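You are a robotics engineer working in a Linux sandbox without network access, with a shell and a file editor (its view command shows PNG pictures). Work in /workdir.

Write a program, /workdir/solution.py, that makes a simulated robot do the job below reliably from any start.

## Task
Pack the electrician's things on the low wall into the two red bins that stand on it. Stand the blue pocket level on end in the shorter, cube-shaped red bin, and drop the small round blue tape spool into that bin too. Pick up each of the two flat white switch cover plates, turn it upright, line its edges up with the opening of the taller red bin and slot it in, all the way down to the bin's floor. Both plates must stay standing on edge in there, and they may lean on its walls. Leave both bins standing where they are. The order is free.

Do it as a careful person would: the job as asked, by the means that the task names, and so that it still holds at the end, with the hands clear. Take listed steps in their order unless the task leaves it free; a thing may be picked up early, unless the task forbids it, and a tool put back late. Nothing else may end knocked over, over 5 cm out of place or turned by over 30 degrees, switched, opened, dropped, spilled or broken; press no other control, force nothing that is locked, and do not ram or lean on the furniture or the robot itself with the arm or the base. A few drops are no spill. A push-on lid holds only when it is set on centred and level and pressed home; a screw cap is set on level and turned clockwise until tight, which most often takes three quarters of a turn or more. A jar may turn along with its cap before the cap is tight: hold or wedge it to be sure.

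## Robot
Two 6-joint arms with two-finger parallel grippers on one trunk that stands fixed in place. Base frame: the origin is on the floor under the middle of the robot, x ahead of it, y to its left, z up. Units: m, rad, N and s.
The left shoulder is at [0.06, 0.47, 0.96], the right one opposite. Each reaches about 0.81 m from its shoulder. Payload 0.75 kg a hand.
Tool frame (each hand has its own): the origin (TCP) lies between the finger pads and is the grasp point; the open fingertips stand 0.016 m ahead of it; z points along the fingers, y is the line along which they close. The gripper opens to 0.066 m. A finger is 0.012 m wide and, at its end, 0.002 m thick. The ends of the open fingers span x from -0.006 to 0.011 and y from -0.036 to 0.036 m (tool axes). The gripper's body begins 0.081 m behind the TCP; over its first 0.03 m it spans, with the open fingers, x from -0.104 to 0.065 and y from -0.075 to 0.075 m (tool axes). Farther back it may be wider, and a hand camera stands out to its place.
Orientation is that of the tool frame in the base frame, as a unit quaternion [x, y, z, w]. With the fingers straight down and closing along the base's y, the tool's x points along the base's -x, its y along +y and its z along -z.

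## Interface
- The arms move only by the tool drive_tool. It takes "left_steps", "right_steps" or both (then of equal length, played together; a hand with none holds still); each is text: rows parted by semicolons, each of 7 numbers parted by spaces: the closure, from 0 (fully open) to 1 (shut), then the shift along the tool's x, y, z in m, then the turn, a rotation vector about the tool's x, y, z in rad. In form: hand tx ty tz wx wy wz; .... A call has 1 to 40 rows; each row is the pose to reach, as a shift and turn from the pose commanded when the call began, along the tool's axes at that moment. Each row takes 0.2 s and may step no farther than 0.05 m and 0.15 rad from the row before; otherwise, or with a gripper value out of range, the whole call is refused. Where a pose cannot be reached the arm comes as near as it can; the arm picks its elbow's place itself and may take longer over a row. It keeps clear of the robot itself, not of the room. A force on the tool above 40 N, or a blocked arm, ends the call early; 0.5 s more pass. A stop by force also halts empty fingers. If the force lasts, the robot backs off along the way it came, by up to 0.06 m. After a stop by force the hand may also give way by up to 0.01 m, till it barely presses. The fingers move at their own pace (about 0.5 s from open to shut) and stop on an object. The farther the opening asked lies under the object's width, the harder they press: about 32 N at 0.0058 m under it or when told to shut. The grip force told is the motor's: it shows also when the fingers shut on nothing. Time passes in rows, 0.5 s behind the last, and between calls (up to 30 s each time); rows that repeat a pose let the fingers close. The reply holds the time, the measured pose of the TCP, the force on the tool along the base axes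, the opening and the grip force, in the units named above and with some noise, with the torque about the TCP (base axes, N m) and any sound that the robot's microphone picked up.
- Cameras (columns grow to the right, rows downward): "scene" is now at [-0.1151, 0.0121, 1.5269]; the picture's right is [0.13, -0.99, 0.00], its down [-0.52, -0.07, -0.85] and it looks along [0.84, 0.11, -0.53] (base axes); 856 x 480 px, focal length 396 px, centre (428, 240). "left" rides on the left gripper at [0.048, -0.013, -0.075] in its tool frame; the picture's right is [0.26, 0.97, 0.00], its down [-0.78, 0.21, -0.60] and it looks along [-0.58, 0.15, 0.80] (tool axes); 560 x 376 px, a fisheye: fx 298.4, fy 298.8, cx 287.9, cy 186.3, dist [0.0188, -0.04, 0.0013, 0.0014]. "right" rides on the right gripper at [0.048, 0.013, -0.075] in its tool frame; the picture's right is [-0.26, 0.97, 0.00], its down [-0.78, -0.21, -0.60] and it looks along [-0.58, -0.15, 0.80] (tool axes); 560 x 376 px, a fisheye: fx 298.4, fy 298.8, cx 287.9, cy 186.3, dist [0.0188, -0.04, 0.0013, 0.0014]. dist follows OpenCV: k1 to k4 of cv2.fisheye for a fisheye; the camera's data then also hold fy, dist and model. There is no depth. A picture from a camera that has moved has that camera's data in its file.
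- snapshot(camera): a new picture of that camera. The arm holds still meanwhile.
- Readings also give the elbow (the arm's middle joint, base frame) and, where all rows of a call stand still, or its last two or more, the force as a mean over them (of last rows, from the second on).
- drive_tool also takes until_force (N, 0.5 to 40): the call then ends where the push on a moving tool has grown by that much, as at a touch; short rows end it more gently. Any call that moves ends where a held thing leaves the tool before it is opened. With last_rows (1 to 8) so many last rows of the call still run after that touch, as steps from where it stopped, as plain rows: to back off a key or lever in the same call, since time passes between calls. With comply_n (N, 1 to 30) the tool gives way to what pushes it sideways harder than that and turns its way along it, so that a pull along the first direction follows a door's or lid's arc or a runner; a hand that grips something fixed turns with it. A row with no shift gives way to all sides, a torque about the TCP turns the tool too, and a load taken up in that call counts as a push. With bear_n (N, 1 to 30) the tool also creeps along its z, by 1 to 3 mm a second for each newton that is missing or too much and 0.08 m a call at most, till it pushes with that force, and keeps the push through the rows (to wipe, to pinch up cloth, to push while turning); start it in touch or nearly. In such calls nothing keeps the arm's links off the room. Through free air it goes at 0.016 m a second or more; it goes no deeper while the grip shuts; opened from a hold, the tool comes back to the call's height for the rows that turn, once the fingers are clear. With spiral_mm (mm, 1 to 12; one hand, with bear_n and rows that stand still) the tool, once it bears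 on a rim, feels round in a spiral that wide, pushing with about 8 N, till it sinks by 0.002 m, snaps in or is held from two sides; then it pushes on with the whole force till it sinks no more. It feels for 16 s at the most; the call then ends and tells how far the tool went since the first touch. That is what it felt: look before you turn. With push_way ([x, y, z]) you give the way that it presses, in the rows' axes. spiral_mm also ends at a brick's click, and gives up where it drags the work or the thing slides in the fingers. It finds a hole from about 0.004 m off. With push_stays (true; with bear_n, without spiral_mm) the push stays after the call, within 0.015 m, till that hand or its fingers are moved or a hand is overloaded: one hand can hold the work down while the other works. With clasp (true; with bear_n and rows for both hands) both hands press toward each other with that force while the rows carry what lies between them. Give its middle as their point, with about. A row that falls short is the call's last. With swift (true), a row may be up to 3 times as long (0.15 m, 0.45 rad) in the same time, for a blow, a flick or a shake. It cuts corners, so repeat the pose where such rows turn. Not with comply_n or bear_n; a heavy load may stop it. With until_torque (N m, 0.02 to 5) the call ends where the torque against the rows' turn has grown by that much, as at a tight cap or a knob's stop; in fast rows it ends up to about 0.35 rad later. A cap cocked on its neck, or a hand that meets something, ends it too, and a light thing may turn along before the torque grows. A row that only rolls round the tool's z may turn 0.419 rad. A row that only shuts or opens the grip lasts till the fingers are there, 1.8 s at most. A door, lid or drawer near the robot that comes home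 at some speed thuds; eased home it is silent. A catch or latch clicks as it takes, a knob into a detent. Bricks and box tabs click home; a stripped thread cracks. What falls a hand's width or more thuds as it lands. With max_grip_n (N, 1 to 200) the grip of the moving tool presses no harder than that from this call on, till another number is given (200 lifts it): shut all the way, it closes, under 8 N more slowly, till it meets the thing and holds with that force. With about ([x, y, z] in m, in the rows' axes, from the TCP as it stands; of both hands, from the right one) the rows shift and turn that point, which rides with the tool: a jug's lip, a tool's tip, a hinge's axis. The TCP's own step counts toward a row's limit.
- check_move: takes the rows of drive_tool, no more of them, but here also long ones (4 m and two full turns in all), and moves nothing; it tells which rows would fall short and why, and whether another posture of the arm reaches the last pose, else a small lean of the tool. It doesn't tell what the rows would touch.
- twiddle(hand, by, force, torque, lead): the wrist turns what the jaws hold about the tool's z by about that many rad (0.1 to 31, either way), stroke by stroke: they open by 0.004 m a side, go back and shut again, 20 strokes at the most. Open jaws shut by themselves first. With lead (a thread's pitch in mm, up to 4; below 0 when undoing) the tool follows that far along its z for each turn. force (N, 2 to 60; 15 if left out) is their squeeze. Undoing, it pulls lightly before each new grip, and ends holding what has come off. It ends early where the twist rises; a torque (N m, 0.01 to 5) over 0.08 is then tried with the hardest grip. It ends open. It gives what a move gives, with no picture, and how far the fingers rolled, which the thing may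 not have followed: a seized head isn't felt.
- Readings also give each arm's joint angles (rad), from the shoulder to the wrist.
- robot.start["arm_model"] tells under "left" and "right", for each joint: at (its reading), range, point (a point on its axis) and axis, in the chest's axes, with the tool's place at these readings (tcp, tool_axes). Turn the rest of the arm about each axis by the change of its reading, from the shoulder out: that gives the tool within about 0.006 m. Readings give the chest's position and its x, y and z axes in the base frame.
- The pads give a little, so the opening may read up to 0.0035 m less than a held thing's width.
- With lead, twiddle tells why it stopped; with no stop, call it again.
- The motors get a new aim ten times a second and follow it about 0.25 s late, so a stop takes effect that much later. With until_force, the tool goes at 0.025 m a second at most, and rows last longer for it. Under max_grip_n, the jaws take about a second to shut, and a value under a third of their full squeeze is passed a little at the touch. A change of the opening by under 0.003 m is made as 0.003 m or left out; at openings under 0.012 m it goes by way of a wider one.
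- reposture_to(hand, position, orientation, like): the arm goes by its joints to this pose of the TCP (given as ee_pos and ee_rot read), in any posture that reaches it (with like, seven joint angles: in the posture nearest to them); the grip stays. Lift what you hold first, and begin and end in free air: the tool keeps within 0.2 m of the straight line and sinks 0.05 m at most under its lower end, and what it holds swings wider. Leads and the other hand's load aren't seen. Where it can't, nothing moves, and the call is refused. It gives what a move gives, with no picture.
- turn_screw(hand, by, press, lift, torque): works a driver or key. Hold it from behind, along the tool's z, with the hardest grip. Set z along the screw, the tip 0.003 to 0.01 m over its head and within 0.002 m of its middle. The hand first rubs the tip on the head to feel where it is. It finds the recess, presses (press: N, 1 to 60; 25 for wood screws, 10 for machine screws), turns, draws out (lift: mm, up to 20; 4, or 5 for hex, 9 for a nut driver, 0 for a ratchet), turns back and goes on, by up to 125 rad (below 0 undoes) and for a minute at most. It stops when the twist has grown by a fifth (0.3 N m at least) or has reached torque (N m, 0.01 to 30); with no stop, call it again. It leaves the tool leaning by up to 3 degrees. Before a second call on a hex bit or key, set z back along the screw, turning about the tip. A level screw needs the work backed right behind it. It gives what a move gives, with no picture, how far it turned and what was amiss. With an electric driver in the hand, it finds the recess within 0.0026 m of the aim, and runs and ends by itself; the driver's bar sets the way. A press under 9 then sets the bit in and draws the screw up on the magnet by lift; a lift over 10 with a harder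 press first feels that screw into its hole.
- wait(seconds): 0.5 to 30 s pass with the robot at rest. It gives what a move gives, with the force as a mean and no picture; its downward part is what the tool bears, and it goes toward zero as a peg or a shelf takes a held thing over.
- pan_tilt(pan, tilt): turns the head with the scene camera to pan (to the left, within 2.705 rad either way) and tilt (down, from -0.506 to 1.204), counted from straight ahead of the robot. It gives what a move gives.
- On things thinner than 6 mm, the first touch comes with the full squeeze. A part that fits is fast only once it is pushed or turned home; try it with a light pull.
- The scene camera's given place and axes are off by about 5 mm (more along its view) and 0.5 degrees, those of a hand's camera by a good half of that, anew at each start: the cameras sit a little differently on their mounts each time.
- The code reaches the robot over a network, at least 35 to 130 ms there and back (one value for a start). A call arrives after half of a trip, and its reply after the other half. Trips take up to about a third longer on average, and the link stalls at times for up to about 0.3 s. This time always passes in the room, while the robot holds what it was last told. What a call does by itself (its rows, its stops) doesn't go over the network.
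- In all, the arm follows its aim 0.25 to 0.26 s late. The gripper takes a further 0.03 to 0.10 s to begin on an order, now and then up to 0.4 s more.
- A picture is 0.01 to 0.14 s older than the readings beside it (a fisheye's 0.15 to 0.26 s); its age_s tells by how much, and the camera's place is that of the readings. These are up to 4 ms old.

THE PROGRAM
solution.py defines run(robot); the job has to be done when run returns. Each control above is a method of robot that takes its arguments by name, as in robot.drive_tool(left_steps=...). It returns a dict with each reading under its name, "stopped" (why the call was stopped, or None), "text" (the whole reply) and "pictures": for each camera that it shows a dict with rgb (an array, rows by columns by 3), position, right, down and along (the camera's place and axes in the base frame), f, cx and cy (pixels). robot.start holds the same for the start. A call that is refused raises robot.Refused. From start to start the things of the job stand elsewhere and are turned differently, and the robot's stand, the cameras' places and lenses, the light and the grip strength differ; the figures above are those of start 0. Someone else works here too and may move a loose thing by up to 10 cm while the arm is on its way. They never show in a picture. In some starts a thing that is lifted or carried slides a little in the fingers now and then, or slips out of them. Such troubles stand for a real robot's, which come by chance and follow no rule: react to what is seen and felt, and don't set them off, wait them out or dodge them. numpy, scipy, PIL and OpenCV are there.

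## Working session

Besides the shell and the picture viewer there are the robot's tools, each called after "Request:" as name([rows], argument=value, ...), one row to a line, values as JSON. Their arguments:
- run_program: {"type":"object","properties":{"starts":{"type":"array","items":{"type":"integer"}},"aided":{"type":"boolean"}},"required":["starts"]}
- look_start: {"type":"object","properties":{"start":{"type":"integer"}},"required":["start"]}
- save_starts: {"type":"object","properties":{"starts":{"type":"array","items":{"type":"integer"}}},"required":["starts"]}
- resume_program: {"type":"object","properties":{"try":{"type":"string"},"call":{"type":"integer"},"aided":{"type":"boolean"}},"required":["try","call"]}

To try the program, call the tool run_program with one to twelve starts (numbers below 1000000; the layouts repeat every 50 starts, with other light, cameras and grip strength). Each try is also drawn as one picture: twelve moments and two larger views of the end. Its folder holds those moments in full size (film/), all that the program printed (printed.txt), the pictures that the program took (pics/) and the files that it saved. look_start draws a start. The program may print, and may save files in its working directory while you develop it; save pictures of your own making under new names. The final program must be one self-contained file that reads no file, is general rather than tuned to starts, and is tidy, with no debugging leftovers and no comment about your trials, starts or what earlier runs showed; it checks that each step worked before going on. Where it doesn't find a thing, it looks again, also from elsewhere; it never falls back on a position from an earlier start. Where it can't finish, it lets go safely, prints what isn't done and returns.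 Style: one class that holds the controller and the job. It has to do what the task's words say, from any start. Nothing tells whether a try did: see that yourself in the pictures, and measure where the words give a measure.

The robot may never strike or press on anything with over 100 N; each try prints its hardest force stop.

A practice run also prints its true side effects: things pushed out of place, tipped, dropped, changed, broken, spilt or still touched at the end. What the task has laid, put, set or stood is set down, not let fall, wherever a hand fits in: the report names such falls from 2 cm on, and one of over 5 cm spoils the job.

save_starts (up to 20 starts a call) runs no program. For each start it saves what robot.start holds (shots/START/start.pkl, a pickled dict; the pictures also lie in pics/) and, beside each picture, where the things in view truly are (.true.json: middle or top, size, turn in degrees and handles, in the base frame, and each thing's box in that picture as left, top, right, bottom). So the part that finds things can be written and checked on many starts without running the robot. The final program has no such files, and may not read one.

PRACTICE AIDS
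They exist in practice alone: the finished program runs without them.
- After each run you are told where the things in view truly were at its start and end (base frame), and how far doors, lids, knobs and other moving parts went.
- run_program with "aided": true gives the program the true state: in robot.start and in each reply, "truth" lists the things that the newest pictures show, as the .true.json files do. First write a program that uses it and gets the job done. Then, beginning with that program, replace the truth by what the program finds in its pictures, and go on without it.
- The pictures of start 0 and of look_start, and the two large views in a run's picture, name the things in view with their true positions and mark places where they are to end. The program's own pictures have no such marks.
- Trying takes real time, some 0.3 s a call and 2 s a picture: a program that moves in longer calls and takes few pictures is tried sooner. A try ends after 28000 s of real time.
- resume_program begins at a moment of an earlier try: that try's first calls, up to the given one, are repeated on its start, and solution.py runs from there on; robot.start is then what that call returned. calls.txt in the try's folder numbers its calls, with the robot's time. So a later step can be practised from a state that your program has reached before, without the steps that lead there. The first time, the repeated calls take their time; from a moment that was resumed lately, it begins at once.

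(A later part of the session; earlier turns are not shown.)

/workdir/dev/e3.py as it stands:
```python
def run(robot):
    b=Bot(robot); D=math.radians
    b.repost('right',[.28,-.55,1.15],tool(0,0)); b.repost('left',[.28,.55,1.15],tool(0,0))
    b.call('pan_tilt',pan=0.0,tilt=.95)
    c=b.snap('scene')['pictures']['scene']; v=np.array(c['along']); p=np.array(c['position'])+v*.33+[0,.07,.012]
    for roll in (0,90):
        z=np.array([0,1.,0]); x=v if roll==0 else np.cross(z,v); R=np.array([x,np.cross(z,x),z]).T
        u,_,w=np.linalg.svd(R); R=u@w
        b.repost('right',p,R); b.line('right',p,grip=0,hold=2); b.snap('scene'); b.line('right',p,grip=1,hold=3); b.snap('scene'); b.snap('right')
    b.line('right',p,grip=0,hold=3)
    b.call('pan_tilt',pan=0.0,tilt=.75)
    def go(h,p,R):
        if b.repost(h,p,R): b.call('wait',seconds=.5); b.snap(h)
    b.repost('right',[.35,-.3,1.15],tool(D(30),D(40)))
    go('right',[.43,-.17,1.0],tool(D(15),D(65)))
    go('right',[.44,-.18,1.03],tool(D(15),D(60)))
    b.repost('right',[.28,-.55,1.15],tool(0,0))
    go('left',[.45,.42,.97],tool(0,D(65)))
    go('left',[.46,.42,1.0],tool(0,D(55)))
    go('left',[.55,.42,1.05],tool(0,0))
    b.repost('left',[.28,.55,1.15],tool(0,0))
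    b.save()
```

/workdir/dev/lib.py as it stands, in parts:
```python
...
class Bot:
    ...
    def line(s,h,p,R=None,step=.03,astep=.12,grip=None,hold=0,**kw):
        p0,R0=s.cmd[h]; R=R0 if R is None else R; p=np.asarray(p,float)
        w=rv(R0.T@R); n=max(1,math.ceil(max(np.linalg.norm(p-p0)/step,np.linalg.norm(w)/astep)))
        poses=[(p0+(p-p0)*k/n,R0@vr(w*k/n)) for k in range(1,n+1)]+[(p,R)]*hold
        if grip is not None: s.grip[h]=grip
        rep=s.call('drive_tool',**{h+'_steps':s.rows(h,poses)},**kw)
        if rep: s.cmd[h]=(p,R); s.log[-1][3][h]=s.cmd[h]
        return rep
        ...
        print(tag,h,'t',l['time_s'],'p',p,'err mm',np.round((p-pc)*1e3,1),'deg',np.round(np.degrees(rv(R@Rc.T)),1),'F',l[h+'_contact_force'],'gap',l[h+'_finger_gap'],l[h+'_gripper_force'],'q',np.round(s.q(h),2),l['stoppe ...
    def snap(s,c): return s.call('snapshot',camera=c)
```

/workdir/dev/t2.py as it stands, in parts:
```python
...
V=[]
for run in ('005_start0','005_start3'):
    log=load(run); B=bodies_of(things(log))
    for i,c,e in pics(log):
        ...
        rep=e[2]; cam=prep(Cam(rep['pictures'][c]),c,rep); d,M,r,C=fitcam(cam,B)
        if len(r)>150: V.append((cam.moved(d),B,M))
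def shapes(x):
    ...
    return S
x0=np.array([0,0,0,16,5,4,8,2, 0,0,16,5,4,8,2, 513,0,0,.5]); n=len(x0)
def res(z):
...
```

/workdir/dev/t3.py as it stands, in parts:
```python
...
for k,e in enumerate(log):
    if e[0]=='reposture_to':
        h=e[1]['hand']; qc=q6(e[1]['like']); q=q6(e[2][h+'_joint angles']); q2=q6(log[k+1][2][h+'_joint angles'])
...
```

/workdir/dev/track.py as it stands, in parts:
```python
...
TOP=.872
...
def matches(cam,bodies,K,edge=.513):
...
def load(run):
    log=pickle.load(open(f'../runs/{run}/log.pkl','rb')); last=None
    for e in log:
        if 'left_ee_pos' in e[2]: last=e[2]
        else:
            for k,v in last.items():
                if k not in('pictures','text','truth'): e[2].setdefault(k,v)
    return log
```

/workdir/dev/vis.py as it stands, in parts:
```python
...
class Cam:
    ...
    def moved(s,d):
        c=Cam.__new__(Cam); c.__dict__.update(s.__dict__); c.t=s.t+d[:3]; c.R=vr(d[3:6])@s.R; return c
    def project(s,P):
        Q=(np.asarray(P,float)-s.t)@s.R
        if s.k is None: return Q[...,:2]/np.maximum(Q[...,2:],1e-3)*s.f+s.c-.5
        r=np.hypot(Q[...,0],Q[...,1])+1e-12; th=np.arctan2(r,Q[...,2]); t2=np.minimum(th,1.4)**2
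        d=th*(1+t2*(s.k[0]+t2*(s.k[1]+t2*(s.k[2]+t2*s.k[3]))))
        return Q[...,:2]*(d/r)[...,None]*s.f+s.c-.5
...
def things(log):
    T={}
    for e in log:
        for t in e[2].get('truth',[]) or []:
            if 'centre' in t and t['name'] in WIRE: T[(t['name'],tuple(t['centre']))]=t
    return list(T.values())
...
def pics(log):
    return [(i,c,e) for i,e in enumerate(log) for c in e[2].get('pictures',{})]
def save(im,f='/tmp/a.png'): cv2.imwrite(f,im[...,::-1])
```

```bash
cd /workdir/dev && cat > t5.py <<'EOF'
from track import *
log=load('006_start0'); P=pics(log); print([(i,c) for i,c,e in P])
S=[e for i,c,e in P if c=='scene'][2:]
ims=[]
for e,ax,off in zip([S[0],S[1],S[2]],(1,1,0),(0,0,0)):
    rep=e[2]; cam=Cam(rep['pictures']['scene']).moved(np.array([.003,.002,0,.002,-.002,.007]))
    p=np.array(rep['right_ee_pos']); R=Rot.from_quat(rep['right_ee_rot']).as_matrix()
    zz,aa=np.meshgrid(np.arange(.03,-.25,-.0004),np.arange(-.13,.10,.0004)); T=np.zeros(zz.shape+(3,)); T[...,2]=zz; T[...,ax]=aa
    uv=cam.project(T@R.T+p).astype(np.float32); im=cv2.remap(cam.rgb,uv,None,cv2.INTER_CUBIC); im=(255*(im/255.)**.5).astype('uint8')
    for z in range(20,-250,-20): x=int((30-z)/.4); im[:,x]=im[:,x]//2+np.array([127,127,0],np.uint8); cv2.putText(im,str(z),(x+2,12),0,.4,(255,0,0))
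    for a in range(-120,100,20): y=int((a+130)/.4); im[y]=im[y]//2+np.array([127,127,0],np.uint8); cv2.putText(im,str(a),(2,y-2),0,.4,(255,0,0))
    ims.append(im); print('camera in tool',(cam.t-p)@R)
e=[e for i,c,e in P if c=='left'][1]; a=cv2.resize(e[2]['pictures']['left']['rgb'][:288,105:455],ims[0].shape[1::-1],interpolation=cv2.INTER_CUBIC)
save(np.vstack([np.hstack(ims[:2]),np.hstack([ims[2],a])]))
EOF
python3 t5.py
```

```text
[(0, 'scene'), (0, 'right'), (0, 'left'), (4, 'scene'), (7, 'scene'), (9, 'scene'), (10, 'right'), (13, 'scene'), (15, 'scene'), (16, 'right'), (22, 'right'), (25, 'right'), (29, 'left'), (32, 'left'), (35, 'left')]
camera in tool [-0.32171372  0.00337404 -0.07155417]
camera in tool [-0.32208021  0.00350834 -0.07348696]
camera in tool [ 0.00131745  0.32178596 -0.07210536]
```

View /tmp/a.png

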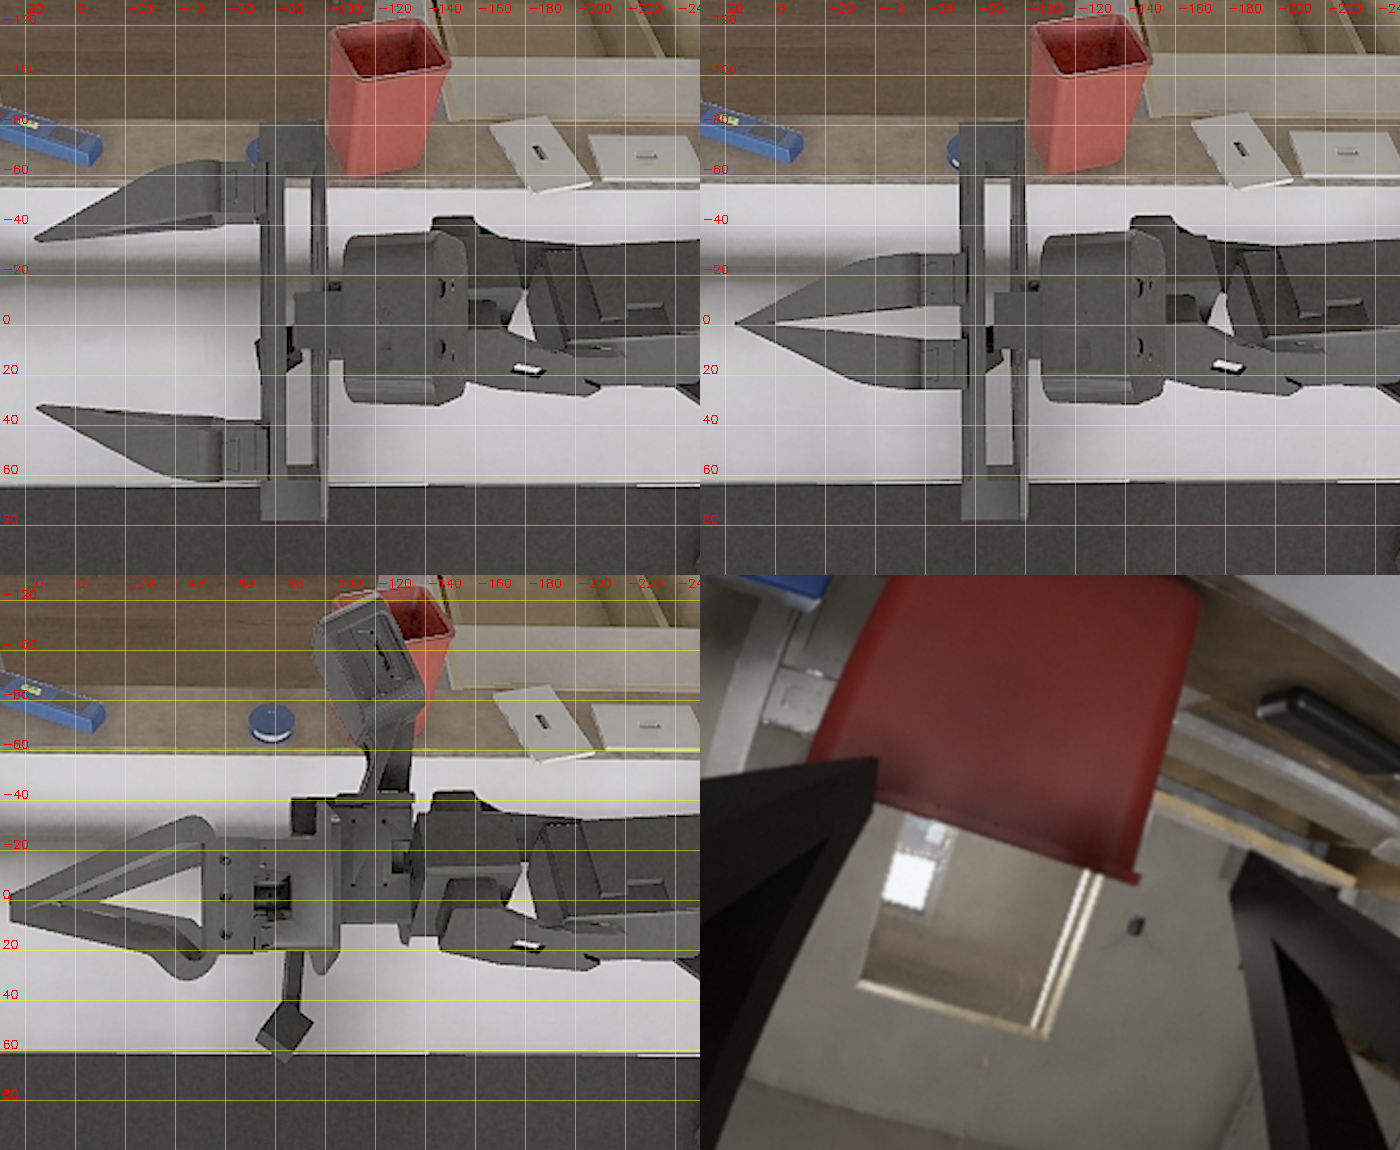

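```bash
cd /workdir/dev && sed -i "s/for run in ('005_start0','005_start3'):/for run in ('005_start0','005_start3','006_start0'):/; s/if len(r)>150:/if len(r)>120:/; s/x0=np.array(\[0,0,0,16,5,4,8,2, 0,0,16,5,4,8,2, 513/x0=np.array([0,0,0,13,5,3,9,2.5, 0,0,12,5,3,9,2.5, 512.3/; s/B=bodies_of(things(log))/B=bodies_of(things(load('005_'+run[4:])))/" t2.py && sed -i "s/^V=\[\]/SHAPE['tall']=binshape(.099,.089,.135,.013,.005,.003,.009,.0025); SHAPE['cube']=binshape(.1,.1,.095,.012,.005,.003,.009,.0025)\nV=[]/" t2.py && python3 t2.py | tail -2
cat > t6.py <<'EOF'
from track import *
import json
np.set_printoptions(precision=0,suppress=True,linewidth=170)
for s in range(0,30,2):
    st=pickle.load(open(f'../shots/{s}/start.pkl','rb')); o=''
    for c in('scene','right'):
        cam=Cam(st['pictures'][c]); th=[t for t in json.load(open(f'../shots/{s}/pics/000_{c}.true.json'))['things'] if 'centre' in t]
        def col(P):
            uv=np.round(cam.project(P)).astype(int); ok=(uv>=0).all(1)&(uv[:,0]<cam.rgb.shape[1])&(uv[:,1]<cam.rgb.shape[0]); v=cam.rgb[uv[ok,1],uv[ok,0]]
            return v
        y=np.linspace(-.5,.4,200)
        wood=col(np.stack([0*y+.6,y,0*y+TOP],1)); face=col(np.stack([0*y+.513,y,0*y+.80],1))
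        pl=[col(np.random.uniform(-.025,.025,(50,3))*[1,1,0]+t['centre']) for t in th if 'plate' in t['name']]
        pl=np.vstack(pl) if pl else np.zeros((1,3))
        br=wood[(wood[:,0].astype(int)-wood[:,2]>10)&(wood[:,0]<1.6*wood[:,1])]
        o+=f" | {c} wood {np.median(br,0)} face {np.percentile(face,80,0)} plate {np.percentile(pl,75,0)}"
    print(s,o)
EOF
python3 t6.py
```

```text
0.206 [  4.22   3.45  -1.47  14.82   5.25   2.54  11.07   2.94  -0.13   1.33  10.54   1.64   2.9   10.39   3.58 512.15  -0.55   0.03  -0.2 ]
0.205 [  4.48   3.72  -1.54  15.     5.38   2.49  11.21   3.    -0.12   1.36  10.53   1.6    2.72  10.41   3.61 512.14  -0.54   0.04  -0.2 ]
0  | scene wood [54. 44. 33.] face [147. 145. 147.] plate [97. 93. 87.] | right wood [82. 68. 54.] face [197. 200. 208.] plate [136. 134. 129.]
2  | scene wood [60. 50. 39.] face [131. 134. 141.] plate [97. 96. 92.] | right wood [78. 64. 50.] face [172. 170. 181.] plate [123. 116. 112.]
4  | scene wood [60. 50. 38.] face [119. 119. 121.] plate [94. 91. 85.] | right wood [79. 68. 51.] face [217. 213. 210.] plate [74. 63. 45.]
6  | scene wood [59. 46. 34.] face [167. 164. 163.] plate [87. 80. 74.] | right wood [84. 77. 70.] face [158. 157. 162.] plate [118. 114. 110.]
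8  | scene wood [64. 54. 44.] face [160. 163. 174.] plate [107. 105. 105.] | right wood [74. 61. 48.] face [211. 210. 214.] plate [144. 140. 137.]
10  | scene wood [54. 41. 29.] face [148. 140. 132.] plate [87. 80. 69.] | right wood [82. 64. 46.] face [206. 197. 186.] plate [46. 40. 33.]
12  | scene wood [57. 49. 38.] face [133. 136. 142.] plate [95. 96. 92.] | right wood [100.  84.  66.] face [193. 197. 205.] plate [151. 150. 145.]
14  | scene wood [60. 48. 35.] face [141. 135. 131.] plate [93. 86. 77.] | right wood [94. 79. 60.] face [176. 175. 174.] plate [144. 138. 127.]
16  | scene wood [53. 44. 33.] face [155. 153. 154.] plate [92. 89. 83.] | right wood [102.  86.  69.] face [111. 109. 107.] plate [155. 155. 147.]
18  | scene wood [62. 49. 38.] face [146. 143. 143.] plate [112. 105.  98.] | right wood [118. 100.  81.] face [217. 216. 219.] plate [106.  88.  72.]
20  | scene wood [56. 43. 32.] face [121. 116. 115.] plate [91. 84. 78.] | right wood [112.  87.  67.] face [117. 106. 102.] plate [172. 159. 149.]
22  | scene wood [58. 49. 38.] face [148. 150. 157.] plate [106. 104. 100.] | right wood [92. 79. 60.] face [203. 207. 216.] plate [136. 137. 133.]
24  | scene wood [56. 46. 36.] face [134. 131. 136.] plate [87. 83. 78.] | right wood [103.  85.  67.] face [227. 227. 235.] plate [145. 140. 134.]
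26  | scene wood [56. 45. 35.] face [118. 118. 120.] plate [98. 95. 91.] | right wood [109.  90.  67.] face [190. 183. 179.] plate [159. 149. 135.]
28  | scene wood [78. 68. 56.] face [164. 165. 174.] plate [101.  99.  96.] | right wood [113.  94.  83.] face [201. 198. 206.] plate [158. 152. 145.]
```

```bash
cd /workdir/dev && sed -i "s/^SHAPE\['tall'\]=binshape.*/SHAPE['tall']=binshape(.102,.092,.135,.014,.0045,.003,.0105,.003); SHAPE['cube']=binshape(.104,.104,.095,.014,.0045,.003,.0105,.003)/; s/x0=np.array(\[0,0,0,13,5,3,9,2.5, 0,0,12,5,3,9,2.5, 512.3/x0=np.array([4,4,0,14,4.5,3,10.5,3, 4,0,14,4.5,3,10.5,3, 512.3/" t2.py && python3 t2.py | tail -3
```

```text
0.202 [  5.74   5.31  -1.37  15.71   5.63   2.91  11.97   3.39   6.29  -0.79  16.09   5.78  -0.17  11.95   4.33 512.04  -0.34   0.18  -0.1 ]
0.203 [  5.77   5.33  -1.4   15.73   5.65   2.94  12.     3.4    6.25  -0.12  16.06   5.89   1.13  11.91   4.35 512.03  -0.36   0.17  -0.12]
0.2 [  5.8    5.37  -1.42  15.74   5.67   2.95  12.03   3.42   6.34  -0.76  16.09   5.85  -0.23  11.98   4.41 512.03  -0.37   0.17  -0.12]
```

```bash
cd /workdir/dev && cat > p1_base.py <<'EOF'
"""Packs the level, the tape spool and both cover plates into the two red bins.

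One Kalman filter holds the places of the things together with the errors of the cameras'
mounts and of the arms' joints. It is fed by fitting the things' outlines to the pictures.
Every grasp and path is chosen by a search over a model of the hands and the things.
"""
import itertools
import math
from functools import lru_cache
from types import SimpleNamespace as Record

import cv2
import numpy as np
from scipy.ndimage import gaussian_filter1d
from scipy.spatial import ConvexHull
from scipy.spatial.transform import Rotation

HANDS = ("left", "right")
DEG = math.pi / 180
X, Y, Z = np.eye(3)
WALL_TOP, WALL_WIDTH = 0.872, 0.116
BIN_FLOOR, BIN_WALL = 0.004, 0.003
FULL_GAP = 0.066
FINGERTIP = np.array([0.003, 0.0, 0.016])
WOOD = np.array([100.0, 82.0, 63.0])


# ---------------------------------------------------------------- rigid motions

def frame(position=(0, 0, 0), turn=(0, 0, 0)):
    """A pose from a position and a rotation vector."""
    pose = np.eye(4)
    pose[:3, :3] = cv2.Rodrigues(np.array(turn, float))[0]
    pose[:3, 3] = position
    return pose


def spin(axis, angle):
    return frame(turn=axis * angle)


def turn_of(pose):
    return Rotation.from_matrix(pose[:3, :3]).as_rotvec()


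def inverse(pose):
    result = np.eye(4)
    result[:3, :3] = pose[:3, :3].T
    result[:3, 3] = -pose[:3, 3] @ pose[:3, :3]
    return result


def carried(pose, points):
    return points @ pose[:3, :3].T + pose[:3, 3]


def between(a, b, share):
    step = inverse(a) @ b
    return a @ frame(step[:3, 3] * share, turn_of(step) * share)


def apart(a, b):
    """Distance and angle between two poses."""
    cosine = (np.sum(a[:3, :3] * b[:3, :3]) - 1) / 2
    return np.linalg.norm(a[:3, 3] - b[:3, 3]), math.acos(max(-1.0, min(1.0, cosine)))


def subdivided(poses, step, turn):
    """The poses with others put between them, at most step and turn apart."""
    path = [poses[0]]
    for a, b in zip(poses, poses[1:]):
        distance, angle = apart(a, b)
        count = max(1, math.ceil(max(distance / step, angle / turn)))
        path += [between(a, b, k / count) for k in range(1, count)] + [b]
    return path


def pointing(heading, tilt, roll=0.0):
    """Fingers tilted from straight down toward a heading; with no roll the camera is below."""
    return spin(Z, heading) @ spin(Y, math.pi - tilt) @ spin(Z, roll)


def heading_of(vector):
    return math.atan2(vector[1], vector[0])


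def wrapped(angle, period=2 * math.pi):
    return (angle + period / 2) % period - period / 2


def unit(vectors):
    return vectors / (np.linalg.norm(vectors, axis=-1, keepdims=True) + 1e-12)


# ---------------------------------------------------------------- solids

def box(low, high):
    return np.array(list(itertools.product(*zip(low, high))), float)


def ring(length, width, radius, z, steps=4):
    """Points round a rectangle with rounded corners."""
    points = []
    for k, (sx, sy) in enumerate(((1, 1), (-1, 1), (-1, -1), (1, -1))):
        for angle in np.linspace(k, k + 1, steps) * math.pi / 2:
            points.append([sx * (length / 2 - radius) + radius * math.cos(angle),
                           sy * (width / 2 - radius) + radius * math.sin(angle), z])
    return np.array(points)


def solid(corners, spacing=0.007):
    """A convex solid, as its faces' planes and points along its edges."""
    hull = ConvexHull(corners)
    planes = np.unique(hull.equations.round(6), axis=0)
    touches = np.abs(corners @ planes[:, :3].T + planes[:, 3]) < 1e-5
    points = [corners[hull.vertices]]
    for i, j in itertools.combinations(hull.vertices, 2):
        if np.sum(touches[i] & touches[j]) >= 2:
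            count = int(np.linalg.norm(corners[i] - corners[j]) / spacing) + 2
            points.append(np.linspace(corners[i], corners[j], count)[1:-1])
    return Record(points=np.vstack(points), planes=planes, counts=[len(planes)])


def joined(solids):
    return Record(points=np.vstack([s.points for s in solids]),
                  planes=np.vstack([s.planes for s in solids]),
                  counts=[n for s in solids for n in s.counts])


def placed(body, pose):
    normals = body.planes[:, :3] @ pose[:3, :3].T
    planes = np.column_stack([normals, body.planes[:, 3] - normals @ pose[:3, 3]])
    return Record(points=carried(pose, body.points), planes=planes, counts=body.counts)


def firsts(body):
    return np.cumsum([0] + body.counts[:-1])


def clearance(a, b, limit=0.06):
    """About the distance between two bodies, up to limit; below zero where they overlap."""
    least = limit
    for one, other in ((a, b), (b, a)):
        low, high = other.points.min(0) - limit, other.points.max(0) + limit
        near = one.points[np.all((one.points > low) & (one.points < high), axis=1)]
        if len(near):
            heights = other.planes[:, :3] @ near.T + other.planes[:, 3:]
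            least = min(least, min(part.max(0).min() for part in np.split(heights, firsts(other)[1:])))
    return least


def first_hit(body, origin, rays, swell=0.0):
    """How far each ray runs till it meets the body, grown by swell."""
    height = (body.planes[:, :3] @ origin + body.planes[:, 3] - swell)[:, None]
    slope = body.planes[:, :3] @ rays.T + 1e-12
    run = -height / slope
    enters = np.maximum.reduceat(np.where(slope < 0, run, -np.inf), firsts(body))
    leaves = np.minimum.reduceat(np.where(slope > 0, run, np.inf), firsts(body))
    return np.where((enters < leaves) & (enters > 0), enters, np.inf).min(0)


def bin_model(length, width, height):
    low, high = -height / 2, height / 2
    skins = [np.vstack([ring(length - 0.017, width - 0.017, 0.006, low),
                        ring(length - 0.010, width - 0.010, 0.009, low + 0.0035),
                        ring(length, width, 0.009, high - 0.004)]),
             np.vstack([ring(length + 0.006, width + 0.006, 0.012, z) for z in (high - 0.004, high - 0.001)])]
    half = np.array([length, width]) / 2
    parts = [box([*(0.006 - half), low], [*(half - 0.006), low + BIN_FLOOR])]
    for axis, side in itertools.product((0, 1), (-1, 1)):
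        corners = []
        for z, outer, inner in ((low, -0.005, -0.005 - BIN_WALL), (high, 0.003, -BIN_WALL)):
            for out, along in itertools.product((outer, inner), (-1, 1)):
                corner = [0, 0, z]
                corner[axis] = side * (half[axis] + out)
                corner[1 - axis] = along * (half[1 - axis] + outer - 0.003)
                corners.append(corner)
        parts.append(np.array(corners))
    return Record(size=np.array([length, width, height]), colour="red", skins=skins,
                  hulls=[solid(skin) for skin in skins], body=joined([solid(part) for part in parts]))


def block_model(length, width, height, radius, colour, steps=2):
    skin = np.vstack([ring(length, width, radius, z, steps) for z in (-height / 2, height / 2)])
    return Record(size=np.array([length, width, height]), colour=colour, skins=[skin], body=solid(skin))


MODELS = {"tall bin": bin_model(0.098, 0.088, 0.135),
          "cube bin": bin_model(0.100, 0.100, 0.095),
          "level": block_model(0.1695, 0.0315, 0.0215, 0.001, "blue"),
          "spool": block_model(0.052, 0.052, 0.013, 0.0259, "blue", 6),
          "plate": block_model(0.114, 0.070, 0.0055, 0.0005, "pale")}

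# Slices of a finger: z, x from and to, y from and to (counted from half the opening).
FINGER = ((0.016, -0.003, 0.009, 0.000, 0.002), (-0.030, -0.020, 0.020, 0.003, 0.023),
          (-0.050, -0.027, 0.026, 0.004, 0.026), (-0.075, -0.027, 0.026, 0.005, 0.026))


@lru_cache(maxsize=None)
def fingers_model(millimetres):
    return joined([solid(np.array([[x, side * (millimetres / 2000 + y), z]
                                   for z, x0, x1, y0, y1 in FINGER for x in (x0, x1) for y in (y0, y1)]))
                   for side in (-1, 1)])


@lru_cache(maxsize=None)
def palm_model(hand):
    """The gripper behind its fingers: rail, motor, wrist, the block on its back, the camera."""
    y = -0.013 if hand == "left" else 0.013
    block = np.array([[x, side, z] for side in (-0.026, 0.026)
                      for x, z in ((-0.100, -0.093), (-0.114, -0.122), (-0.075, -0.139), (-0.060, -0.110))])
    return joined([solid(part) for part in (
        box((-0.020, -0.076, -0.100), (0.017, 0.076, -0.074)),
        box((-0.041, -0.020, -0.140), (0.030, 0.020, -0.086)),
        box((-0.045, -0.045, -0.225), (0.045, 0.045, -0.135)), block,
        box((0.015, y - 0.013, -0.095), (0.065, y + 0.013, -0.072)))])


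@lru_cache(maxsize=None)
def hand_model(hand, millimetres):
    return joined([fingers_model(millimetres), palm_model(hand)])


LINK = solid(box((-0.04, -0.04, -0.03), (0.04, 0.04, 0.32)), 0.03)


# ---------------------------------------------------------------- pictures

def project(lens, camera, points):
    """Pixels of points in the base frame."""
    local = carried(inverse(camera), points)
    if lens.dist is None:
        return local[:, :2] / np.maximum(local[:, 2:], 1e-3) * lens.focal + lens.centre
    radius = np.hypot(local[:, 0], local[:, 1]) + 1e-12
    angle = np.arctan2(radius, local[:, 2])
    bent = angle * np.polyval([*lens.dist[::-1], 1], np.minimum(angle, 1.4) ** 2)
    return local[:, :2] * (bent / radius)[:, None] * lens.focal + lens.centre


def rays_of(lens, camera, pixels):
    """Directions of pixels in the base frame."""
    flat = (pixels - lens.centre) / lens.focal
    if lens.dist is None:
        return unit(np.column_stack([flat, np.ones(len(flat))])) @ camera[:3, :3].T
    angle = bent = np.hypot(flat[:, 0], flat[:, 1]) + 1e-12
    for _ in range(8):
        angle = bent / np.polyval([*lens.dist[::-1], 1], angle ** 2)
    return np.column_stack([flat * (np.sin(angle) / bent)[:, None], np.cos(angle)]) @ camera[:3, :3].T


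def sampled(image, pixels):
    return cv2.remap(image, pixels.astype(np.float32), None, cv2.INTER_LINEAR)


def ramp(value, low, high):
    return np.clip((value - low) / (high - low), 0, 1)


def likeness(colour, rgb):
    """How much pixels look like a colour, from 0 to 1."""
    total = rgb.sum(-1) + 20
    if colour == "red":
        return ramp((rgb[..., 0] - rgb[..., 1]) / total, 0.18, 0.32)
    if colour == "blue":
        return ramp((rgb[..., 2] - rgb[..., 0]) / total, 0.07, 0.18)
    return ramp(np.abs(rgb[..., 0] - rgb[..., 2]) / total, 0.115, 0.07) * ramp(total, 170, 320)


def silhouette(eye, corners, focal):
    """Points along the outline of a convex solid, and the outline's direction at each."""
    sights = corners - eye
    along = unit(sights.mean(0))
    across = unit(np.cross(along, [0.3, 0.9, 0.1]))
    flat = sights @ np.array([across, np.cross(along, across)]).T / np.maximum(sights @ along, 1e-3)[:, None]
    rim = corners[cv2.convexHull(flat.astype(np.float32), returnPoints=False)[:, 0]]
    edges = np.roll(rim, -1, 0) - rim
    middles = rim + edges / 2 - eye
    lengths = focal * np.linalg.norm(np.cross(edges, middles), axis=1) / np.sum(middles ** 2, 1) + 1e-6
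    ends = np.cumsum(lengths)
    count = int(np.clip(ends[-1] / 3, 24, 160))
    runs = (np.arange(count) + 0.5) * ends[-1] / count
    k = np.searchsorted(ends, runs)
    return rim[k] + edges[k] * (1 - (ends[k] - runs) / lengths[k])[:, None], unit(edges[k])


def find_edges(view, pixels, normals, colour, reach):
    """Where, along each outward normal, a patch of that colour ends, and how plainly."""
    offsets = np.arange(-reach - 4, reach + 4.01, 0.5)
    line = pixels[:, None] + normals[:, None] * offsets[:, None]
    tangents = (normals[:, ::-1] * [1, -1])[:, None]
    rgb = gaussian_filter1d(sum(sampled(view.image, line + k * tangents) for k in (-1, 0, 1)) / 3, 1.2, axis=1)
    free = sampled(view.free, line) > 0.99
    inside, outside, offsets = rgb[:, 4:-12], rgb[:, 12:-4], offsets[8:-8]
    step = np.linalg.norm(inside - outside, axis=-1) + 1e-6
    if colour == "wall":
        brighter = (outside - inside).sum(-1) / ((outside + inside).sum(-1) + 20)
        score = ramp(brighter, 0.05, 0.3) * ramp(outside.sum(-1), 280, 420)
    elif colour == "pale":
        score = likeness(colour, inside) * ramp(step / (np.linalg.norm(inside, axis=-1) + 10), 0.04, 0.3)
        score *= np.where(outside.sum(-1) > inside.sum(-1), 0.6, 1)
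    else:
        score = likeness(colour, inside) - likeness(colour, outside)
    score = score * free[:, 2:-14] * free[:, 14:-2]
    fall, way = -np.gradient(rgb, axis=1), (inside - outside) / step[..., None]
    sharpness = np.clip((fall[:, 8:-8] * way).sum(-1) / step, 0, 0.3)
    best = np.argmax(score * (1 + 2 * sharpness) * np.exp(-0.5 * (offsets / reach) ** 2), axis=1)
    rows, around = np.arange(len(best)), np.arange(-4, 5)
    peak = (fall[rows[:, None], best[:, None] + 8 + around] * way[rows, best][:, None]).sum(-1)
    peak = np.maximum(peak - 0.4 * peak.max(1, keepdims=True), 0) + 1e-9
    return offsets[best] + peak @ around / 2 / peak.sum(1), score[rows, best]


def blot_match(likely, outline, reach):
    """Slides an outline over a map; gives the scores of the shifts, and the shifts."""
    corner = np.floor(outline.min(0)).astype(int) - 5
    size = np.ceil(outline.max(0)).astype(int) + 6 - corner
    inside = np.zeros(size[::-1], np.uint8)
    cv2.fillConvexPoly(inside, cv2.convexHull(np.round((outline - corner) * 16).astype(np.int32)), 1, shift=4)
    border = cv2.dilate(inside, np.ones((5, 5), np.uint8)) - inside
    kernel = (inside / inside.sum() - 0.7 * border / border.sum()).astype(np.float32)
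    columns, rows = (np.arange(c - reach, c + s + reach) for c, s in zip(corner, size))
    patch = sampled(likely, np.dstack(np.meshgrid(columns, rows)))
    shifts = np.dstack(np.meshgrid(*[np.arange(-reach, reach + 1)] * 2)).reshape(-1, 2)
    return cv2.matchTemplate(patch, kernel, cv2.TM_CCORR).ravel(), shifts


def best_of(candidates, rate, enough):
    """The candidate whose clearance, counted up to enough, most outweighs its cost.

    Candidates are pairs of a cost (in metres of clearance) and a choice; rate turns a choice
    into a record with a clearance, or into None if it can't be done.
    """
    best = None
    for cost, choice in sorted(candidates, key=lambda pair: pair[0]):
        if best and enough - cost <= best.score:
            break
        rated = rate(choice)
        if rated:
            rated.score = min(rated.clearance, enough) - cost - getattr(rated, "cost", 0)
            if not best or rated.score > best.score:
                best = rated
    return best


class Setback(Exception):
    """A step didn't work; the scene has to be looked at afresh."""


EOF
cat > p2_ctrl.py <<'EOF'
class Packer:
    """The controller and the job."""

    MOUNT = {"scene": slice(0, 6), "left": slice(6, 12), "right": slice(12, 18)}
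    JOINTS = {"left": slice(18, 24), "right": slice(24, 30)}
    NAMES = ("wall", "tall bin", "cube bin", "level", "spool", "first plate", "second plate")

    def __init__(self, robot):
        self.robot = robot
        self.reading = robot.start
        self.arms = {hand: self.read_arm(hand) for hand in HANDS}
        self.things = {name: Record(name=name, model=MODELS.get("plate" if "plate" in name else name),
                                    slot=slice(30 + 6 * k, 36 + 6 * k), pose=None, holder=None,
                                    packed=False, match=0.0, shown=0)
                       for k, name in enumerate(self.NAMES)}
        self.wall, self.tall, self.cube, self.level, self.spool, *self.plates = self.things.values()
        spread = [0.005] * 3 + [0.6 * DEG] * 3 + ([0.003] * 3 + [0.35 * DEG] * 3) * 2
        spread += [angle * DEG for angle in (1, 1, 1.3, 3, 2.5, 3)] * 2 + [0] * 6 * len(self.things)
        self.state = np.zeros(len(spread))
        self.covariance = np.diag(np.square(spread))
        self.gains = {}
        self.clutter = []

    # ------------------------------------------------------------ the arms' geometry

    def read_arm(self, hand):
        model = self.robot.start["arm_model"][hand]
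        shoulder, elbow, wrist = (np.array(model["point"][k]) for k in (1, 3, 5))
        upper, fore = elbow - shoulder, wrist - elbow
        limits = np.delete(np.array(model["range"]), 2, 0)
        return Record(shoulder=shoulder + np.round(self.reading["chest position"], 3),
                      upper=np.linalg.norm(upper), fore=np.linalg.norm(fore),
                      palm=np.linalg.norm(model["tcp"] - wrist),
                      crook=model["at"][3] - math.acos(unit(upper) @ unit(fore)),
                      sense=model["axis"][0][2], low=limits[:, 0] + 0.06, high=limits[:, 1] - 0.06,
                      aim=None, goal=self.joints(hand), ways=np.zeros(6), trim=np.zeros(6),
                      gap=FULL_GAP, calibrated_at=self.joints(hand))

    def joints(self, hand):
        return np.delete(self.reading[f"{hand}_joint angles"], 2)

    def links(self, hand, q):
        """Poses of the upper arm, the forearm and the tool."""
        arm = self.arms[hand]
        upper = frame(arm.shoulder, Z * arm.sense * q[0]) @ spin(Y, q[1] + arm.crook)
        fore = upper @ frame(Z * arm.upper, Y * (q[2] - arm.crook))
        wrist = fore @ frame(Z * arm.fore, Z * arm.sense * q[3]) @ spin(Y, q[4])
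        return upper, fore, wrist @ frame(Z * arm.palm, Z * arm.sense * q[5])

    def tool_at(self, hand, q, state=None):
        """Where the tool truly is when the joints read q."""
        return self.links(hand, q + (self.state if state is None else state)[self.JOINTS[hand]])[2]

    def tool(self, hand):
        return self.tool_at(hand, self.joints(hand))

    def postures(self, hand, pose):
        """The joint readings that put the tool at a pose."""
        arm = self.arms[hand]
        wrist = pose[:3, 3] - pose[:3, 2] * arm.palm - arm.shoulder
        cosine = (wrist @ wrist - arm.upper ** 2 - arm.fore ** 2) / (2 * arm.upper * arm.fore)
        if not -0.99 < cosine < math.cos(0.2):
            return []
        bend, heading = math.acos(cosine), heading_of(wrist)
        lean = (math.atan2(math.hypot(wrist[0], wrist[1]), wrist[2])
                - math.atan2(arm.fore * math.sin(bend), arm.upper + arm.fore * cosine))
        rest = (spin(Z, heading) @ spin(Y, lean + bend))[:3, :3].T @ pose[:3, :3]
        found = []
        for flip in (1, -1):
            q = np.array([arm.sense * heading, lean - arm.crook, bend + arm.crook,
                          arm.sense * math.atan2(flip * rest[1, 2], flip * rest[0, 2]),
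                          flip * math.acos(max(-1.0, min(1.0, rest[2, 2]))),
                          arm.sense * math.atan2(flip * rest[2, 1], -flip * rest[2, 0])])
            q -= self.state[self.JOINTS[hand]]
            if np.all(q > arm.low) and np.all(q < arm.high):
                found.append(q)
        return found

    def posture(self, hand, pose, near):
        return min(self.postures(hand, pose), key=lambda q: np.abs(q - near).sum(), default=None)

    def trace(self, hand, poses, start):
        """Joint readings along a path from a posture, or None if the arm can't follow it."""
        path = [start]
        for pose in poses:
            q = self.posture(hand, pose, path[-1])
            if q is None or np.abs(q - path[-1]).max() > 0.7:
                return None
            path.append(q)
        return path[1:]

    def entries(self, hand, poses):
        """The postures at a path's first pose from which the arm can follow all of it."""
        if not all(self.postures(hand, pose) for pose in poses):
            return []
        path = subdivided(poses, 0.025, 0.2)
        return [q for q in self.postures(hand, poses[0]) if self.trace(hand, path, q)]

    def strain(self, hand, q):
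        """A cost for postures that are twisted, stretched or near the wrist's dead point."""
        arm = self.arms[hand]
        return (0.0004 * abs(q[3]) + 0.0001 * abs(q[5]) + 0.01 * max(0, 0.3 - abs(q[4]))
                + 0.01 * max(0, 0.25 - min(np.min(q - arm.low), np.min(arm.high - q))))

    # ------------------------------------------------------------ what stands in the way

    def place(self, thing):
        return self.tool(thing.holder) @ thing.pose if thing.holder else thing.pose

    def held(self, hand):
        return next((thing for thing in self.things.values() if thing.holder == hand), None)

    def obstacles(self, *but, wall=True):
        bodies = [placed(thing.model.body, thing.pose) for thing in self.things.values()
                  if thing.pose is not None and not thing.holder and thing is not self.wall
                  and not any(thing is other for other in but)]
        if wall:
            bodies.append(placed(WALL, self.wall.pose))
        return joined(bodies + self.clutter)

    def room(self, hand, poses, gap, obstacles, limit=0.03):
        """The least clearance of a hand over some poses."""
        model = hand_model(hand, round(gap * 1000))
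        return min(clearance(placed(model, pose), obstacles, limit) for pose in poses)

    # ------------------------------------------------------------ moving

    def lag(self, hand, q, ways):
        """How far the joints come to rest beyond their aim, by weight and by friction."""
        upper, fore, tool = self.links(hand, q)
        out = unit(np.cross(upper[:3, 1], Z))
        wrist = tool[:3, 3] - tool[:3, 2] * self.arms[hand].palm
        elbow_out, wrist_out, tool_out = ((point - upper[:3, 3]) @ out for point in (fore[:3, 3], wrist, tool[:3, 3]))
        at_shoulder = 0.010 * elbow_out + 0.022 * wrist_out + 0.018 * tool_out + 0.005
        at_elbow = 0.008 * (wrist_out + tool_out - 2 * elbow_out)
        sag = np.array([0, at_shoulder, at_elbow, 0, 0.02 * (tool_out - wrist_out), 0])
        return sag - ways * np.array([0.002, 0.68 * at_shoulder, 0.005, 0.003, 0.004, 0.005])

    def aim_for(self, hand, q):
        """The joint aims that bring the arm from its last goal to q."""
        arm = self.arms[hand]
        arm.ways = np.where(np.abs(q - arm.goal) > 0.001, np.sign(q - arm.goal), arm.ways)
        arm.goal = q
        return q + arm.trim - self.lag(hand, q, arm.ways)

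    def order(self, control, **arguments):
        reply = getattr(self.robot, control)(**arguments)
        if "left_ee_pos" in reply:
            self.reading = reply
        return reply

    def drive(self, hand, aims, **options):
        """Sends tool poses as rows, with the opening last asked for."""
        arm = self.arms[hand]
        aims = subdivided([arm.aim] + aims, 0.045, 0.14)[1:]
        for k in range(0, len(aims), 40):
            steps = [inverse(arm.aim) @ aim for aim in aims[k:k + 40]]
            rows = [[1 - arm.gap / FULL_GAP, *step[:3, 3], *turn_of(step)] for step in steps]
            text = "; ".join(" ".join(f"{value:.5f}" for value in row) for row in rows)
            reply = self.order("drive_tool", **{f"{hand}_steps": text}, **options)
            arm.aim = arm.aim @ steps[-1]
            if reply["stopped"]:
                self.lose_aim(hand)
                raise Setback(f"the {hand} arm was stopped: {reply['stopped']}")

    def lose_aim(self, hand):
        """After a stop the arm aims at about where it is."""
        arm = self.arms[hand]
        arm.goal, arm.ways, arm.trim = self.joints(hand), np.zeros(6), np.zeros(6)
        arm.aim = self.links(hand, arm.goal - self.lag(hand, arm.goal, arm.ways))[2]

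    def follow(self, hand, poses, speed=0.08):
        """Moves the tool along straight lines through the poses."""
        arm = self.arms[hand]
        path = subdivided([self.tool_at(hand, arm.goal)] + poses, speed * 0.2, speed * 1.2)[1:]
        postures = self.trace(hand, path, arm.goal)
        if postures is None:
            raise Setback(f"a path is out of the {hand} arm's reach")
        aims = [self.links(hand, self.aim_for(hand, q))[2] for q in postures]
        self.drive(hand, aims + aims[-1:])

    def settle(self, hand, tolerance=0.002):
        """Corrects the aim till the readings are at the goal."""
        arm = self.arms[hand]
        for _ in range(3):
            q = self.joints(hand)
            distance, angle = apart(self.tool_at(hand, q), self.tool_at(hand, arm.goal))
            if distance < tolerance and angle < 8 * tolerance:
                return
            short = np.where(np.abs(arm.goal - q) > 0.002, arm.goal - q, 0)
            onward = short * arm.ways >= 0
            arm.trim = np.clip(arm.trim + np.where(onward, 0.8, 0.4) * short, -0.02, 0.02)
            arm.ways = np.where(onward | (np.abs(short) < 0.004), arm.ways, -arm.ways)
            self.drive(hand, [self.links(hand, self.aim_for(hand, arm.goal))[2]] * 2)

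    def set_gap(self, hand, gap):
        arm = self.arms[hand]
        arm.gap = gap
        self.drive(hand, [arm.aim] * 3)

    def swing(self, hand, q):
        """Moves by the joints, in stretches short enough to stay on the planned path."""
        arm = self.arms[hand]
        start = arm.goal
        count = max(1, math.ceil(np.max(np.abs(q - start) * [1, 1, 1, 0.7, 1, 0.4]) / 0.9))
        arm.trim = np.zeros(6)
        for k in range(1, count + 1):
            aim = self.aim_for(hand, start + (q - start) * k / count)
            pose = self.links(hand, aim)[2]
            try:
                reply = self.order("reposture_to", hand=hand, position=pose[:3, 3].tolist(),
                                   orientation=Rotation.from_matrix(pose[:3, :3]).as_quat().tolist(),
                                   like=np.insert(aim, 2, 0).tolist())
            except self.robot.Refused as refusal:
                self.lose_aim(hand)
                raise Setback(f"the {hand} arm refused a move: {refusal}") from None
            arm.aim = pose
            if reply["stopped"]:
                self.lose_aim(hand)
                raise Setback(f"the {hand} arm was stopped: {reply['stopped']}")

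    def route(self, hand, start, goal):
        """Postures from start to goal between which the hand and its load stay clear."""
        obstacles, load = self.obstacles(), self.held(hand)
        model = hand_model(hand, round(max(self.arms[hand].gap, self.reading[f"{hand}_finger_gap"]) * 1000))
        if load:
            model = joined([model, placed(load.model.body, load.pose)])

        def room_at(q):
            return clearance(placed(model, self.tool_at(hand, q)), obstacles, 0.04)

        def detours(q):
            shifts = ((0, 0.05), (0, 0.1), (0, 0.16), (0.06, 0.03), (0.06, 0.1), (0.13, 0.06), (0.2, 0.15))
            moved = [(back, up, self.posture(hand, frame((-back, 0, up)) @ self.tool_at(hand, q), q))
                     for back, up in shifts]
            return [(0.02 * up + 0.04 * back, via) for back, up, via in moved if via is not None]

        @lru_cache(maxsize=None)
        def stretch(a, b):
            a, b = np.array(a), np.array(b)
            count = math.ceil(np.abs(b - a) @ [0.6, 0.6, 0.5, 0.2, 0.3, 0.12] / 0.04) + 2
            return min(room_at(q) for q in np.linspace(a, b, count))

        def rate(vias):
            stops = [tuple(q) for q in (start, *vias, goal)]
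            return Record(stops=[*vias, goal], clearance=min(map(stretch, stops, stops[1:])))

        first, middle, last = detours(start), detours((start + goal) / 2), detours(goal)
        candidates = [(0, [])] + [(cost, [via]) for cost, via in first + middle + last]
        candidates += [(a + b, [one, two]) for (a, one), (b, two) in itertools.product(first, last)]
        enough = min(0.035, room_at(start), room_at(goal))
        best = best_of(candidates, rate, enough)
        if best.clearance < min(0.012, enough - 0.004):
            raise Setback(f"no clear way for the {hand} arm")
        return best.stops

    def travel(self, hand, q):
        for stop in self.route(hand, self.arms[hand].goal, q):
            self.swing(hand, stop)

    def parking(self, hand):
        y = self.arms[hand].shoulder[1]
        return self.postures(hand, frame((0.27, y + math.copysign(0.08, y), 1.16)) @ pointing(0, 0))[0]

    # ------------------------------------------------------------ the filter

    def put(self, thing, pose, spread, holder=None):
        """Starts a thing's estimate afresh, in the base frame or in that of the hand that holds it."""
        thing.pose, thing.holder = pose, holder
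        self.covariance[thing.slot] = self.covariance[:, thing.slot] = 0
        self.blur(thing.slot, spread)

    def blur(self, slot, spread):
        self.covariance[slot, slot] += np.diag(np.square(spread))

    def doubt(self, thing, shift, turn):
        """Allows that a thing on the wall has slid and turned."""
        self.blur(thing.slot, [shift, shift, 0, 0, 0, turn])

    @staticmethod
    def corrected(thing, state):
        """A thing's pose with its part of a state; held things turn about the grip."""
        error = state[thing.slot]
        pivot = np.zeros(3) if thing.holder else thing.pose[:3, 3]
        return frame(pivot + error[:3], error[3:]) @ frame(-pivot) @ thing.pose

    def poses_in(self, view, state):
        """The camera's pose and the things' poses that a state stands for."""
        tools = {hand: self.tool_at(hand, view.joints[hand], state) for hand in HANDS}
        mount = state[self.MOUNT[view.camera]]
        camera = tools.get(view.camera, np.eye(4)) @ view.mount @ frame(mount[:3], mount[3:])
        return [camera] + [tools.get(thing.holder, np.eye(4)) @ self.corrected(thing, state)
                           for thing in self.things.values() if thing.pose is not None]

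    def take(self, camera):
        """A new picture, in colours set by the wall's wood, with the robot's own parts masked."""
        picture = self.order("snapshot", camera=camera)["pictures"][camera]
        told = frame(picture["position"])
        told[:3, :3] = Rotation.from_matrix(np.array([picture[k] for k in ("right", "down", "along")]).T).as_matrix()
        joints = {hand: self.joints(hand) for hand in HANDS}
        lens = Record(focal=np.array([picture["f"], picture.get("fy", picture["f"])]),
                      centre=np.array([picture["cx"], picture["cy"]]) - 0.5, dist=picture.get("dist"))
        mount = told if camera == "scene" else inverse(self.links(camera, joints[camera])[2]) @ told
        view = Record(camera=camera, lens=lens, mount=mount, joints=joints, image=picture["rgb"].astype(np.float32))
        pose = self.poses_in(view, self.state)[0]
        height, width = view.image.shape[:2]
        grid = np.dstack(np.meshgrid(np.arange(1.5, width, 4), np.arange(1.5, height, 4)))
        rays = rays_of(lens, pose, grid.reshape(-1, 2))
        covered = np.zeros(len(rays), bool)
        for hand in HANDS:
            upper, fore, tool = self.links(hand, joints[hand] + self.state[self.JOINTS[hand]])
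            parts = [placed(fingers_model(round(self.reading[f"{hand}_finger_gap"] * 1000)), tool)]
            if hand != camera:
                parts += [placed(palm_model(hand), tool), placed(LINK, fore), placed(LINK, upper)]
            covered |= np.isfinite(first_hit(joined(parts), pose[:3, 3], rays, 0.003 if hand == camera else 0.005))
        if lens.dist is not None:
            covered |= rays @ pose[:3, 2] < math.cos(1.0)
        view.free = cv2.resize(1 - covered.reshape(grid.shape[:2]).astype(np.float32), (width, height))
        if self.wall.pose is not None:
            self.balance(view, pose)
        return view

    def balance(self, view, camera):
        along = camera[1, 3] * (view.camera != "scene") + np.linspace(-0.35, 0.35, 100)
        spots = carried(self.wall.pose, np.array([[x, y, 0] for x in (0.035, 0.06, 0.085) for y in along]))
        pixels = project(view.lens, camera, spots)[None]
        rgb = sampled(view.image, pixels)[sampled(view.free, pixels) > 0.99] + 1
        wood = rgb[(rgb[:, 0] > 1.25 * rgb[:, 2]) & (rgb[:, 0] < 1.45 * rgb[:, 1]) & (rgb[:, 1] > 25)]
        if len(wood) > 40 and camera[2, 3] > WALL_TOP + 0.08:
            self.gains[view.camera] = WOOD / np.median(wood, axis=0)
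        view.image *= np.asarray(self.gains.get(view.camera, 1), np.float32)

    def outline(self, view, camera, thing, pose, others):
        """The points of a thing's outline that the picture should show, with pixels and normals."""
        eye = camera[:3, 3]
        if thing is self.wall:
            edge = inverse(pose) @ [*eye, 1]
            along = edge[1] + np.tan(np.linspace(-1.2, 1.2, 80)) * math.hypot(edge[0], edge[2])
            points = carried(pose, np.outer(along[(np.abs(along) < 0.7) & (edge[0] < -0.012) & (edge[2] > 0)], Y))
            ways, inward = np.tile(Y, (len(points), 1)), X + Z
        else:
            parts = [silhouette(eye, carried(pose, skin), view.lens.focal[0]) for skin in thing.model.skins]
            if len(parts) == 2:
                for k, (points, ways) in enumerate(list(parts)):
                    alone = np.isinf(first_hit(placed(thing.model.hulls[1 - k], pose), eye, unit(points - eye), 0.0004))
                    parts[k] = points[alone], ways[alone]
            points, ways = (np.vstack(part) for part in zip(*parts))
            inward = pose[:3, 3] - points
        pixels = project(view.lens, camera, points)
        normals = unit(project(view.lens, camera, points + ways * 1e-4) - pixels)[:, ::-1] * [1, -1]
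        normals *= -np.sign(np.sum(normals * (project(view.lens, camera, points + inward * 1e-3) - pixels), 1))[:, None]
        shown = (points - eye) @ camera[:3, 2] > 0.02
        if shown.any():
            shown &= sampled(view.free, pixels[:, None] + normals[:, None] * [[-3], [3]]).min(1) > 0.99
            for body in others:
                hit = first_hit(body, eye, unit(points - eye), 0.001)
                shown &= hit > np.linalg.norm(points - eye, axis=1) - 0.004
        return points[shown], pixels[shown], normals[shown]

    def fit(self, view, only=None):
        """Fits the outlines to a picture; gives the new state and how well each thing matches."""
        known = [thing for thing in self.things.values() if thing.pose is not None]
        values, vectors = np.linalg.eigh(self.covariance)
        root = (vectors * np.sqrt(np.maximum(values, 0)))[:, values > 1e-12]
        before = np.array(self.poses_in(view, self.state))
        steps = [np.array(self.poses_in(view, self.state + 1e-3 * way)) @ np.linalg.inv(before) for way in root.T]
        twists = np.array([np.column_stack([s[:, :3, 3], s[:, [2, 0, 1], [1, 2, 0]]]) for s in steps]).T * 1e3
        amounts, dropped = np.zeros(root.shape[1]), set()
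        for stage, widest in enumerate((45, 30, 20, 12, 7, 4, 3, 3)):
            camera, *poses = self.poses_in(view, self.state + root @ amounts)
            bodies = [None if thing is self.wall else placed(thing.model.body, pose) for thing, pose in zip(known, poses)]
            slopes, misses, weights, noises, reaches, report = [], [], [], [], [], {}
            for k, (thing, pose) in enumerate(zip(known, poses)):
                if only and not any(thing is other for other in only):
                    continue
                others = [body for j, body in enumerate(bodies) if j != k and body
                          and (thing is self.wall or apart(pose, poses[j])[0] < 0.4)]
                points, pixels, normals = self.outline(view, camera, thing, pose, others)
                report[thing.name] = Record(match=0.0, shown=len(points), pixels=pixels, found=pixels[:0])
                if len(points) < 4:
                    continue
                pull = np.column_stack([np.sum((project(view.lens, camera, points + 1e-5 * axis) - pixels) * normals, 1)
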